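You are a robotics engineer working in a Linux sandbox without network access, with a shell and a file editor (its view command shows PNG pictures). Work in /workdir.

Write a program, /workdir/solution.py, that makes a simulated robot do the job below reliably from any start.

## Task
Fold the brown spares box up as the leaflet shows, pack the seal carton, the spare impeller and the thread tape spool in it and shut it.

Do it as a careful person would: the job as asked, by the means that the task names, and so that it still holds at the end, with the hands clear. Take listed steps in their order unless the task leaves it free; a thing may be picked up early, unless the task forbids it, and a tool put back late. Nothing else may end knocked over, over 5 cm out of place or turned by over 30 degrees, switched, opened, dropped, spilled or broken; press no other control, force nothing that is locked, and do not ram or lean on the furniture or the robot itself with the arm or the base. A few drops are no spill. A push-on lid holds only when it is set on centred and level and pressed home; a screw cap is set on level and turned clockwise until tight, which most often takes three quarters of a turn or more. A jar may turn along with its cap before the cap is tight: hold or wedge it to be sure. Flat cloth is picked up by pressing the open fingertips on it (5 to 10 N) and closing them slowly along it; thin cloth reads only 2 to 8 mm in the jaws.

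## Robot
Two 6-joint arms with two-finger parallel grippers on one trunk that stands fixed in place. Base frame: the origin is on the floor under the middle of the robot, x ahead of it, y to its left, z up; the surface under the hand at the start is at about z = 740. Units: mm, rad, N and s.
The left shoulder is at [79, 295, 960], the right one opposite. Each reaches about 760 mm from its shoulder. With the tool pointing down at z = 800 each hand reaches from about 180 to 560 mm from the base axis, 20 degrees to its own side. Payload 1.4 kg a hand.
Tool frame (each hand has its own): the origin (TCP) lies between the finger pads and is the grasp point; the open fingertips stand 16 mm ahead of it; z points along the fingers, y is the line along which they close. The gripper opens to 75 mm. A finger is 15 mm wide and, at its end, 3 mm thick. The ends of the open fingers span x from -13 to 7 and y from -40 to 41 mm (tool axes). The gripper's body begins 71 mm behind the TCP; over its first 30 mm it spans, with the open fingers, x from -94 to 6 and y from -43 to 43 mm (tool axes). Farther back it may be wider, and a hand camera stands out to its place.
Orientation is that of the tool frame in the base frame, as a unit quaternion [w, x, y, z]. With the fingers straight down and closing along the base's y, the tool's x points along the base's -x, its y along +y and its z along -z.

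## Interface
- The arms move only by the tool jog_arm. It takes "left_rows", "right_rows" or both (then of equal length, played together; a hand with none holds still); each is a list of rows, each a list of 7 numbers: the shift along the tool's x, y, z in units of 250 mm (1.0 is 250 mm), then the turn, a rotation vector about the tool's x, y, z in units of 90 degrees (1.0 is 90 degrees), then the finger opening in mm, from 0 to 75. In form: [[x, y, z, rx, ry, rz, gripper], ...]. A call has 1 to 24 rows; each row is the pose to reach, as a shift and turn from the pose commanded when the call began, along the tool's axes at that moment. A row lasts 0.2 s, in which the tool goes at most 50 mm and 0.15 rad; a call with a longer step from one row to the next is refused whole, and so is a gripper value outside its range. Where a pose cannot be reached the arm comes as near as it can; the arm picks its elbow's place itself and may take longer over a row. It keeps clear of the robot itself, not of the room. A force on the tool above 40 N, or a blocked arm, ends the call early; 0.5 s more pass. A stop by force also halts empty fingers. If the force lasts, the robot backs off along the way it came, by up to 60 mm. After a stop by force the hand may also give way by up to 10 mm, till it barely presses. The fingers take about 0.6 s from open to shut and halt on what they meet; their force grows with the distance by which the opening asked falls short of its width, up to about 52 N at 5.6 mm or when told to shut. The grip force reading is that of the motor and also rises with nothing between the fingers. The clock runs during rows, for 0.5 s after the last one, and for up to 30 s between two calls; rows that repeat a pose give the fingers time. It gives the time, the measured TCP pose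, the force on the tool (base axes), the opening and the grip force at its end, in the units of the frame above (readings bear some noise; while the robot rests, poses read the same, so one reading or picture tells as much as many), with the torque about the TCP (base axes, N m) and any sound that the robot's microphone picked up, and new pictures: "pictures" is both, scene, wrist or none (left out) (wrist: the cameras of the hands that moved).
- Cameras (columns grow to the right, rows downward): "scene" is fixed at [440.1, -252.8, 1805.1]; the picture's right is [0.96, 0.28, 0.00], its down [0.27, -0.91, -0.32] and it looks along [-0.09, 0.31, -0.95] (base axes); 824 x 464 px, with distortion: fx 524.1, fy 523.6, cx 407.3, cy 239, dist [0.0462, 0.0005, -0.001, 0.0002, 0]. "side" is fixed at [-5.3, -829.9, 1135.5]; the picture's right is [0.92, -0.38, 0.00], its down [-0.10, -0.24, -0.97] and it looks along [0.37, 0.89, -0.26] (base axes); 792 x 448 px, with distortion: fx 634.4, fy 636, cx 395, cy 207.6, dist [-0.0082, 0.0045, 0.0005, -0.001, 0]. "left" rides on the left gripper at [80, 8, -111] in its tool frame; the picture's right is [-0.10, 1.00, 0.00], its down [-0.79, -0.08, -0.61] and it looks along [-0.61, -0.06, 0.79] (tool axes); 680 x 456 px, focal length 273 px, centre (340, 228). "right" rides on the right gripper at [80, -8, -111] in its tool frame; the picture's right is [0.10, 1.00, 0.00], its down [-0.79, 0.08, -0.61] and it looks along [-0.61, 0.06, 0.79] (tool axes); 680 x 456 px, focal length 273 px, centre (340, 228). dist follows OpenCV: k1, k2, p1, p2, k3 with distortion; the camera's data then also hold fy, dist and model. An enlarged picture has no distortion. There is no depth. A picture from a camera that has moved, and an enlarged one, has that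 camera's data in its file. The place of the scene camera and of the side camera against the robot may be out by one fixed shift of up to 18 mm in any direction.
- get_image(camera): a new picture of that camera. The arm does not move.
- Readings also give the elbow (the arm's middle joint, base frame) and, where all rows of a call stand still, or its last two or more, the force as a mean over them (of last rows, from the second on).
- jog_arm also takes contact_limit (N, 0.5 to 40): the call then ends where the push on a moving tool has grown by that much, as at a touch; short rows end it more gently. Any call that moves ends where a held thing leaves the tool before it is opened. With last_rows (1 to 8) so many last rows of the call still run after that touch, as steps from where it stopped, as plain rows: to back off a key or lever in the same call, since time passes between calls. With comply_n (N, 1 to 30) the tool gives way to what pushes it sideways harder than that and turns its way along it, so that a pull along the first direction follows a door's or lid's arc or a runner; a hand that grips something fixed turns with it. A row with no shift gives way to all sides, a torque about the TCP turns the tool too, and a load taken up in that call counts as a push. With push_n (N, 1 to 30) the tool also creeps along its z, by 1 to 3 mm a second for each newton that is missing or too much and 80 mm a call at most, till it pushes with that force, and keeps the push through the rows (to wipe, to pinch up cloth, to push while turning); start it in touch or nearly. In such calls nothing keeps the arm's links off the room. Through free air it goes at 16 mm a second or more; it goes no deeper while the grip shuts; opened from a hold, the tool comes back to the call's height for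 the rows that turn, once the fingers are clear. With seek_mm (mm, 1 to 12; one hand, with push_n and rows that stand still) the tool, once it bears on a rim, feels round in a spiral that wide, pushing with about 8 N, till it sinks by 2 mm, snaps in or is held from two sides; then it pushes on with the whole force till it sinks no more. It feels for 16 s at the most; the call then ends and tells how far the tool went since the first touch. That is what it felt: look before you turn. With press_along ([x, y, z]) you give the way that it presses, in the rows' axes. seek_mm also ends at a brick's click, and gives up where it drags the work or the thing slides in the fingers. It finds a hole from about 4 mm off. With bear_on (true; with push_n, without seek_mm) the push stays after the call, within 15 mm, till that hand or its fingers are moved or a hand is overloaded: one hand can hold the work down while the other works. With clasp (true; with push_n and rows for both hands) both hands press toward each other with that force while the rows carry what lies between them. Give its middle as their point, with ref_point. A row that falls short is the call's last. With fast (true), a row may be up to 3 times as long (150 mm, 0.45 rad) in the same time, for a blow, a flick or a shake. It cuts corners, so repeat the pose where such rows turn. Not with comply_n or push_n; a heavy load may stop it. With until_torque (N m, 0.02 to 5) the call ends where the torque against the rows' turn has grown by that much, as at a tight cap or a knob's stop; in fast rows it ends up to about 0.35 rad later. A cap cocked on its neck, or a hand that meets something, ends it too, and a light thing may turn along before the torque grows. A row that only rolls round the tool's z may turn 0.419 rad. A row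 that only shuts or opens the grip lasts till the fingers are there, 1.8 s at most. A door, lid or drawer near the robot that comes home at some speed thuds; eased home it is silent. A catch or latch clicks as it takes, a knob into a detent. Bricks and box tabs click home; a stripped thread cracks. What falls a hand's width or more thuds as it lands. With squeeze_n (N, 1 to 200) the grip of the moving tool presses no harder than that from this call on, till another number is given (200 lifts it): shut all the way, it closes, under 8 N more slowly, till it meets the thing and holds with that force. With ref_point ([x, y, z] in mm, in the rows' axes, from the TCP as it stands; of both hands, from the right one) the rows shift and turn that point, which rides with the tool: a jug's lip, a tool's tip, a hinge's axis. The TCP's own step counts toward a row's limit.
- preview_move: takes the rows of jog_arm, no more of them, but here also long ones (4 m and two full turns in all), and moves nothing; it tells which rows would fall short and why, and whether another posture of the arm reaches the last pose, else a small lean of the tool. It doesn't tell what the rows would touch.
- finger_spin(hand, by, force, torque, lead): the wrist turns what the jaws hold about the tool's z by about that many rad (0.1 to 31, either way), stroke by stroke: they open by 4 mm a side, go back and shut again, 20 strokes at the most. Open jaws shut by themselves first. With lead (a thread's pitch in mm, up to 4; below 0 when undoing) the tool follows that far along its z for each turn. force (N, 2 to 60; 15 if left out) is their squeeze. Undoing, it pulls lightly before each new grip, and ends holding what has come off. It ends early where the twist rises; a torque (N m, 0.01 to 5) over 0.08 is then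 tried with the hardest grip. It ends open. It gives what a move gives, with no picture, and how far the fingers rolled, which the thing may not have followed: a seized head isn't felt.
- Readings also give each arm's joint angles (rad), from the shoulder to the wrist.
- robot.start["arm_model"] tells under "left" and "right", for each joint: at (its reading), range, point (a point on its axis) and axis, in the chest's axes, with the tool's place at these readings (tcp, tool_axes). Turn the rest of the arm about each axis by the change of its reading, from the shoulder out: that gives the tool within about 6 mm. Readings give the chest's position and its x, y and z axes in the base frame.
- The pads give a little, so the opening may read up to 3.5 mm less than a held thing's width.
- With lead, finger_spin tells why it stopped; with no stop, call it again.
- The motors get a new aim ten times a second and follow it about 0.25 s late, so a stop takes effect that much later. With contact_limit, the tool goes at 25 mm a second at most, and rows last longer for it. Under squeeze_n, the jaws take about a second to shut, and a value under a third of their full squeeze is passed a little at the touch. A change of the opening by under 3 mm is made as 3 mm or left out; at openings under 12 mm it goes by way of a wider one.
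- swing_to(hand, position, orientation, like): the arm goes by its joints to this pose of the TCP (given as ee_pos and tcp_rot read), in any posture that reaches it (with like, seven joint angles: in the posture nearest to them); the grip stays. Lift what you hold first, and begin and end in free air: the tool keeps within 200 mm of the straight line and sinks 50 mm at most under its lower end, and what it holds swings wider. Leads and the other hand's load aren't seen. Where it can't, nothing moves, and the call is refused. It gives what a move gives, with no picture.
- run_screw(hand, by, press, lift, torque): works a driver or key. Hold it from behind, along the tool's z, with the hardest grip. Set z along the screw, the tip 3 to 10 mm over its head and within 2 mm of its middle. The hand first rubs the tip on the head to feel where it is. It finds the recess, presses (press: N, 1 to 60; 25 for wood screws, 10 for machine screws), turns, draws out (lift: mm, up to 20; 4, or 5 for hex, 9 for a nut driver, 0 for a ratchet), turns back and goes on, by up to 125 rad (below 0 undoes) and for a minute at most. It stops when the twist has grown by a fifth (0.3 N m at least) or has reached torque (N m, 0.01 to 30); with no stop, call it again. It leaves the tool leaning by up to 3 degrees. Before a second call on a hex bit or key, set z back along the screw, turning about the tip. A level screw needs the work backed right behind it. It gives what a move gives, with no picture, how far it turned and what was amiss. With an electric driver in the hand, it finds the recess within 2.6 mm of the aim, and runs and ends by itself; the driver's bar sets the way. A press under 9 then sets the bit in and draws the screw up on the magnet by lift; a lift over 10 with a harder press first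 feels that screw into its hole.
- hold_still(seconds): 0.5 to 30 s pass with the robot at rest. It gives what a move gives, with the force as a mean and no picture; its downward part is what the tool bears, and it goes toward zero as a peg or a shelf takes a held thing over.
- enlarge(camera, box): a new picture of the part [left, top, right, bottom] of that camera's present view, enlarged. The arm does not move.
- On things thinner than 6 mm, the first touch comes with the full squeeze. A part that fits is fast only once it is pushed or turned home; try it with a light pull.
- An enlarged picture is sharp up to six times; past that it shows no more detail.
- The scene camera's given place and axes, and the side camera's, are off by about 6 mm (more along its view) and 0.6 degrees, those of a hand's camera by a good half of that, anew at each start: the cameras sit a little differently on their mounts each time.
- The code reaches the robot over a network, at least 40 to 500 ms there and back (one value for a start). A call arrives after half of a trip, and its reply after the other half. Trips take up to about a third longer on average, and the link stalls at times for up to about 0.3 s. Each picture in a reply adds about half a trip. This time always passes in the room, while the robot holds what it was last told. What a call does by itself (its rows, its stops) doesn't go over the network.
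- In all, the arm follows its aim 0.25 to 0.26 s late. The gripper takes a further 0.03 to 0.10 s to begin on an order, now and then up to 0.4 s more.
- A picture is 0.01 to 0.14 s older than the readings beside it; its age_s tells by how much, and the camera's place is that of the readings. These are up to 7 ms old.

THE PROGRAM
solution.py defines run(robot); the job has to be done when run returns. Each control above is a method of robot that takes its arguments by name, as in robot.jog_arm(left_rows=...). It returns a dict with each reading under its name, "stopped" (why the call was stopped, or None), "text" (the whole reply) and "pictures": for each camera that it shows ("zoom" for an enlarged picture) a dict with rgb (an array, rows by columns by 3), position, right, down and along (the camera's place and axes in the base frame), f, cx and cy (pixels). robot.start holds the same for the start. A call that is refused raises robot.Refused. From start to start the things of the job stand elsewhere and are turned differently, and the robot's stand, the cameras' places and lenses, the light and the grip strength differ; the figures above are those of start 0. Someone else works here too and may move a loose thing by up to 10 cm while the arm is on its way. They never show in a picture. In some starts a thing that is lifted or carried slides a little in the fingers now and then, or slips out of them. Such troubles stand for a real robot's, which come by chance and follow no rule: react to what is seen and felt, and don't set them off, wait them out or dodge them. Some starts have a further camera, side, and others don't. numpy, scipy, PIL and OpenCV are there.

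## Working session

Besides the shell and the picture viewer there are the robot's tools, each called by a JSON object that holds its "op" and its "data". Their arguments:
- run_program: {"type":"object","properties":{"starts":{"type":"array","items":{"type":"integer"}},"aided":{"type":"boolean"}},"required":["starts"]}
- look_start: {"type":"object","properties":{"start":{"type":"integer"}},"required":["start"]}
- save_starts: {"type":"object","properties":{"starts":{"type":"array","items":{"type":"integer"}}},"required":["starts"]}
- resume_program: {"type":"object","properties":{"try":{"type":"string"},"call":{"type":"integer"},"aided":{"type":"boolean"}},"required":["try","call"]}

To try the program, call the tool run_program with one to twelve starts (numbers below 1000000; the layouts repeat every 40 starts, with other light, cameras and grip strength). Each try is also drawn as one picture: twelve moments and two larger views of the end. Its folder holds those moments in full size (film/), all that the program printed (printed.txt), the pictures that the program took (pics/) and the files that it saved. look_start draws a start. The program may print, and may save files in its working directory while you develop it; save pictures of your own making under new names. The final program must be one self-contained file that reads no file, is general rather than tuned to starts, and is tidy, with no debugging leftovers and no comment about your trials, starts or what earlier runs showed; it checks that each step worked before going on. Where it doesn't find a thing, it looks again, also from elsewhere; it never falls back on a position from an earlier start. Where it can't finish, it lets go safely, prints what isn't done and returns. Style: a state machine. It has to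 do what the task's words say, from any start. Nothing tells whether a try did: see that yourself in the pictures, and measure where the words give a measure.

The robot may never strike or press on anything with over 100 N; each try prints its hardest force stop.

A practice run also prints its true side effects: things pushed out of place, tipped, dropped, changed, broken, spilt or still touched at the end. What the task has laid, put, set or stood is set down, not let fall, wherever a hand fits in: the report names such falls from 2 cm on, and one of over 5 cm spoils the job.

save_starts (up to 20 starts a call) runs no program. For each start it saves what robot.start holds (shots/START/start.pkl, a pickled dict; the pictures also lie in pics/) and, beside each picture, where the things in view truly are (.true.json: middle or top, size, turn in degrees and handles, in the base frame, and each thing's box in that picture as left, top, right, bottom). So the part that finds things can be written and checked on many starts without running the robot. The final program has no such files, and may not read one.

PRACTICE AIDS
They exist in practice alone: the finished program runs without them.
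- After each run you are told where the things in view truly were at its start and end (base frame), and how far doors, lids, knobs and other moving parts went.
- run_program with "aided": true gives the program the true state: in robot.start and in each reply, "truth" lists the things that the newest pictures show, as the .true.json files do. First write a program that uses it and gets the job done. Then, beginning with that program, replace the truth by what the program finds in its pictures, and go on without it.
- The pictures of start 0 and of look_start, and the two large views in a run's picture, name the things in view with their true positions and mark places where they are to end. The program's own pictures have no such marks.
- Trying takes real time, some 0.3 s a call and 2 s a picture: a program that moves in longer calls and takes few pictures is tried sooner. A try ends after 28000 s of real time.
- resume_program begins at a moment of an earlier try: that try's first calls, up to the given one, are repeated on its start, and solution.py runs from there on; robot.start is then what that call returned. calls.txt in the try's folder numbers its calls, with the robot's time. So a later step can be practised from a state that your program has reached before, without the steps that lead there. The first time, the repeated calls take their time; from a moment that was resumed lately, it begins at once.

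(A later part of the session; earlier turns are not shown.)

View /workdir/ends138.png

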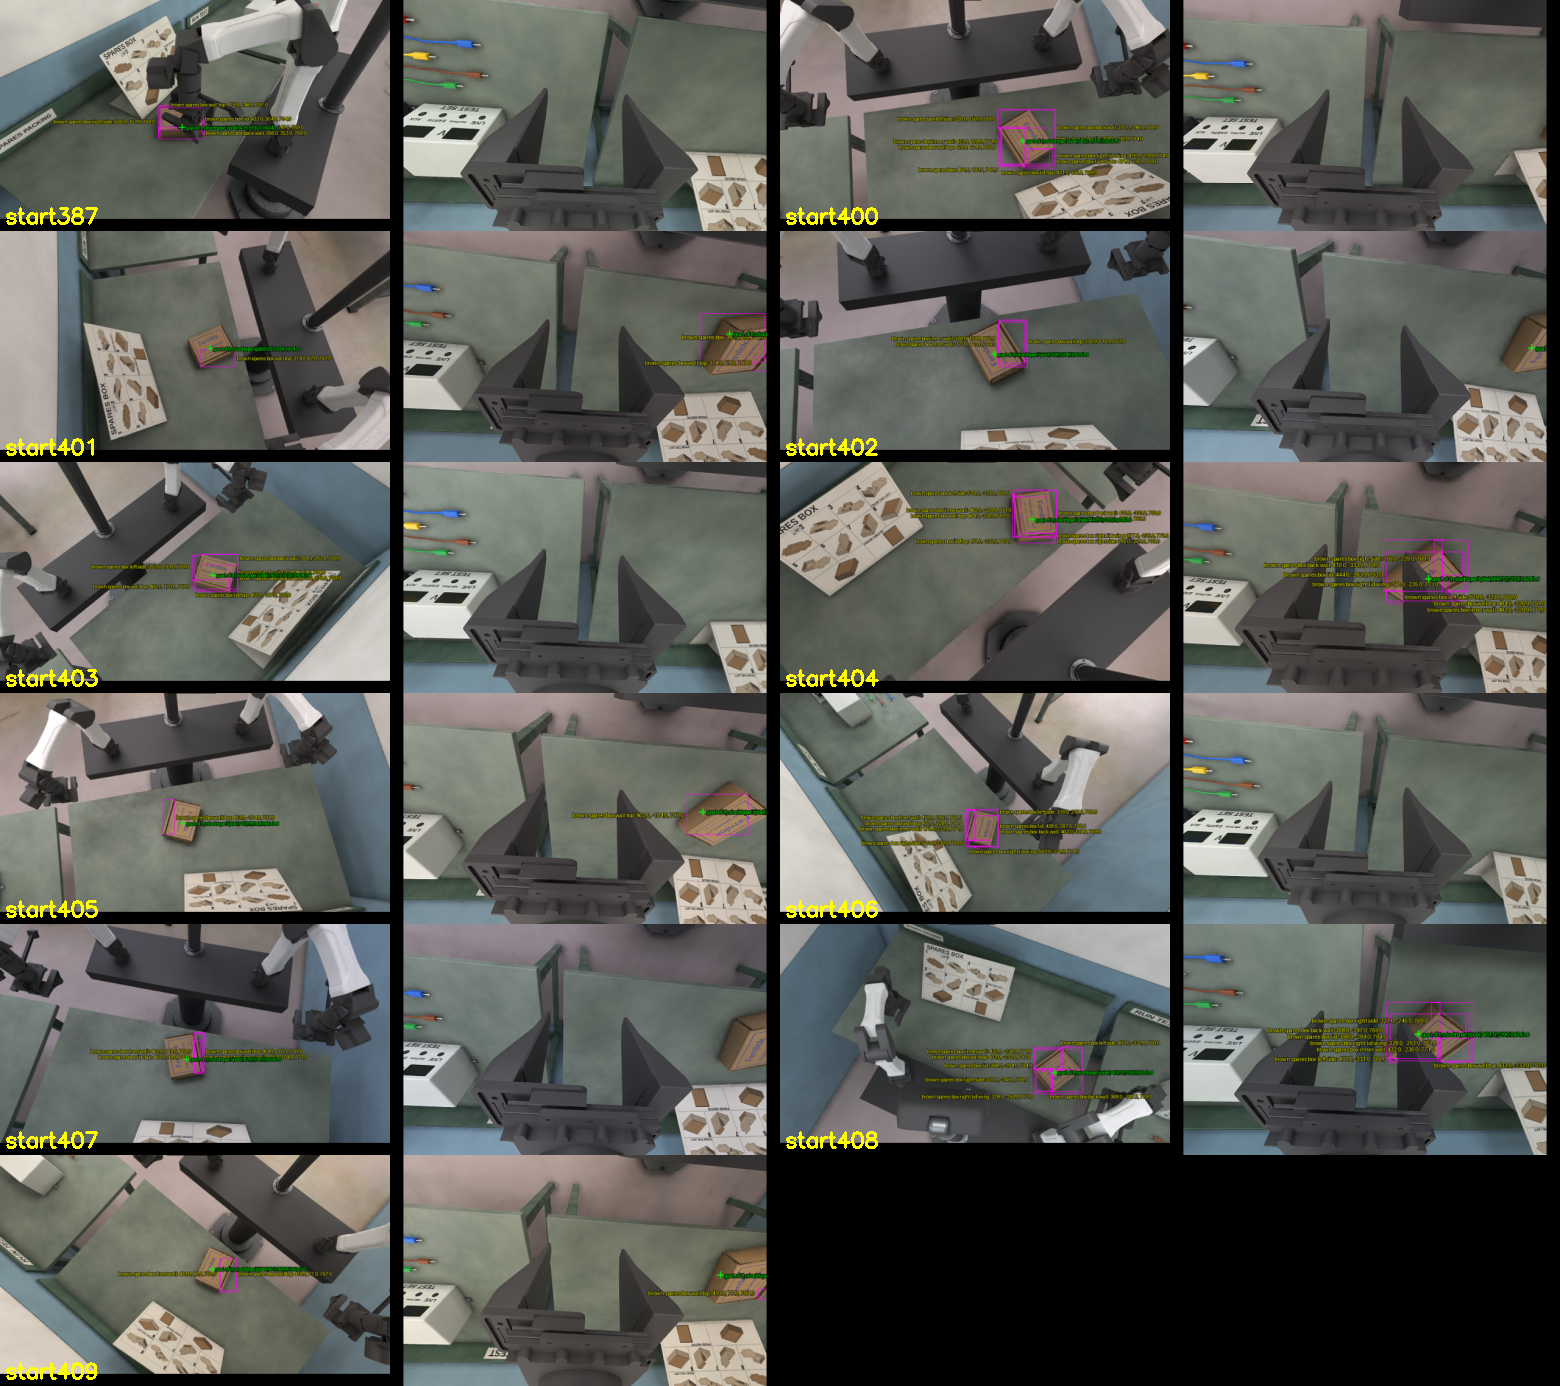

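View /workdir/m406.png

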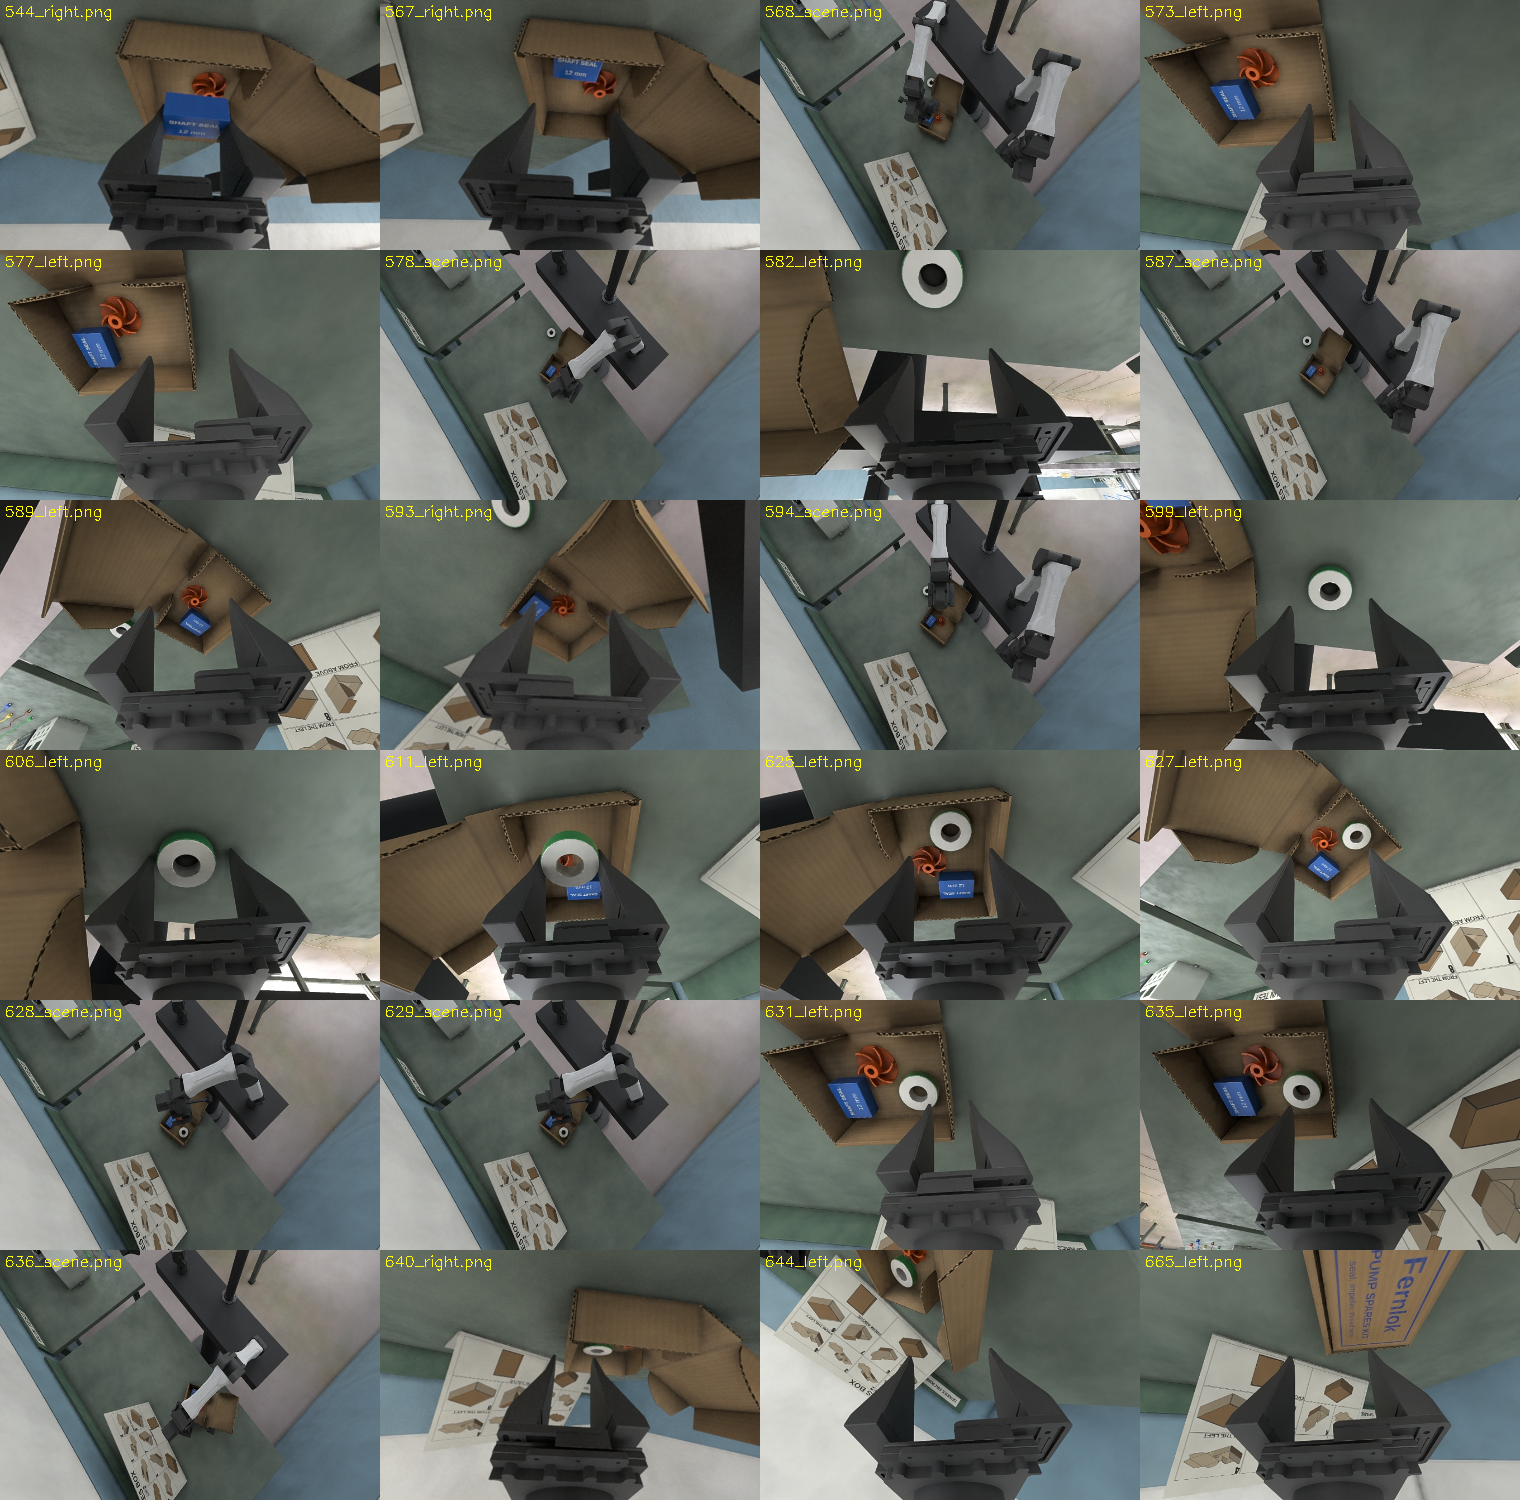

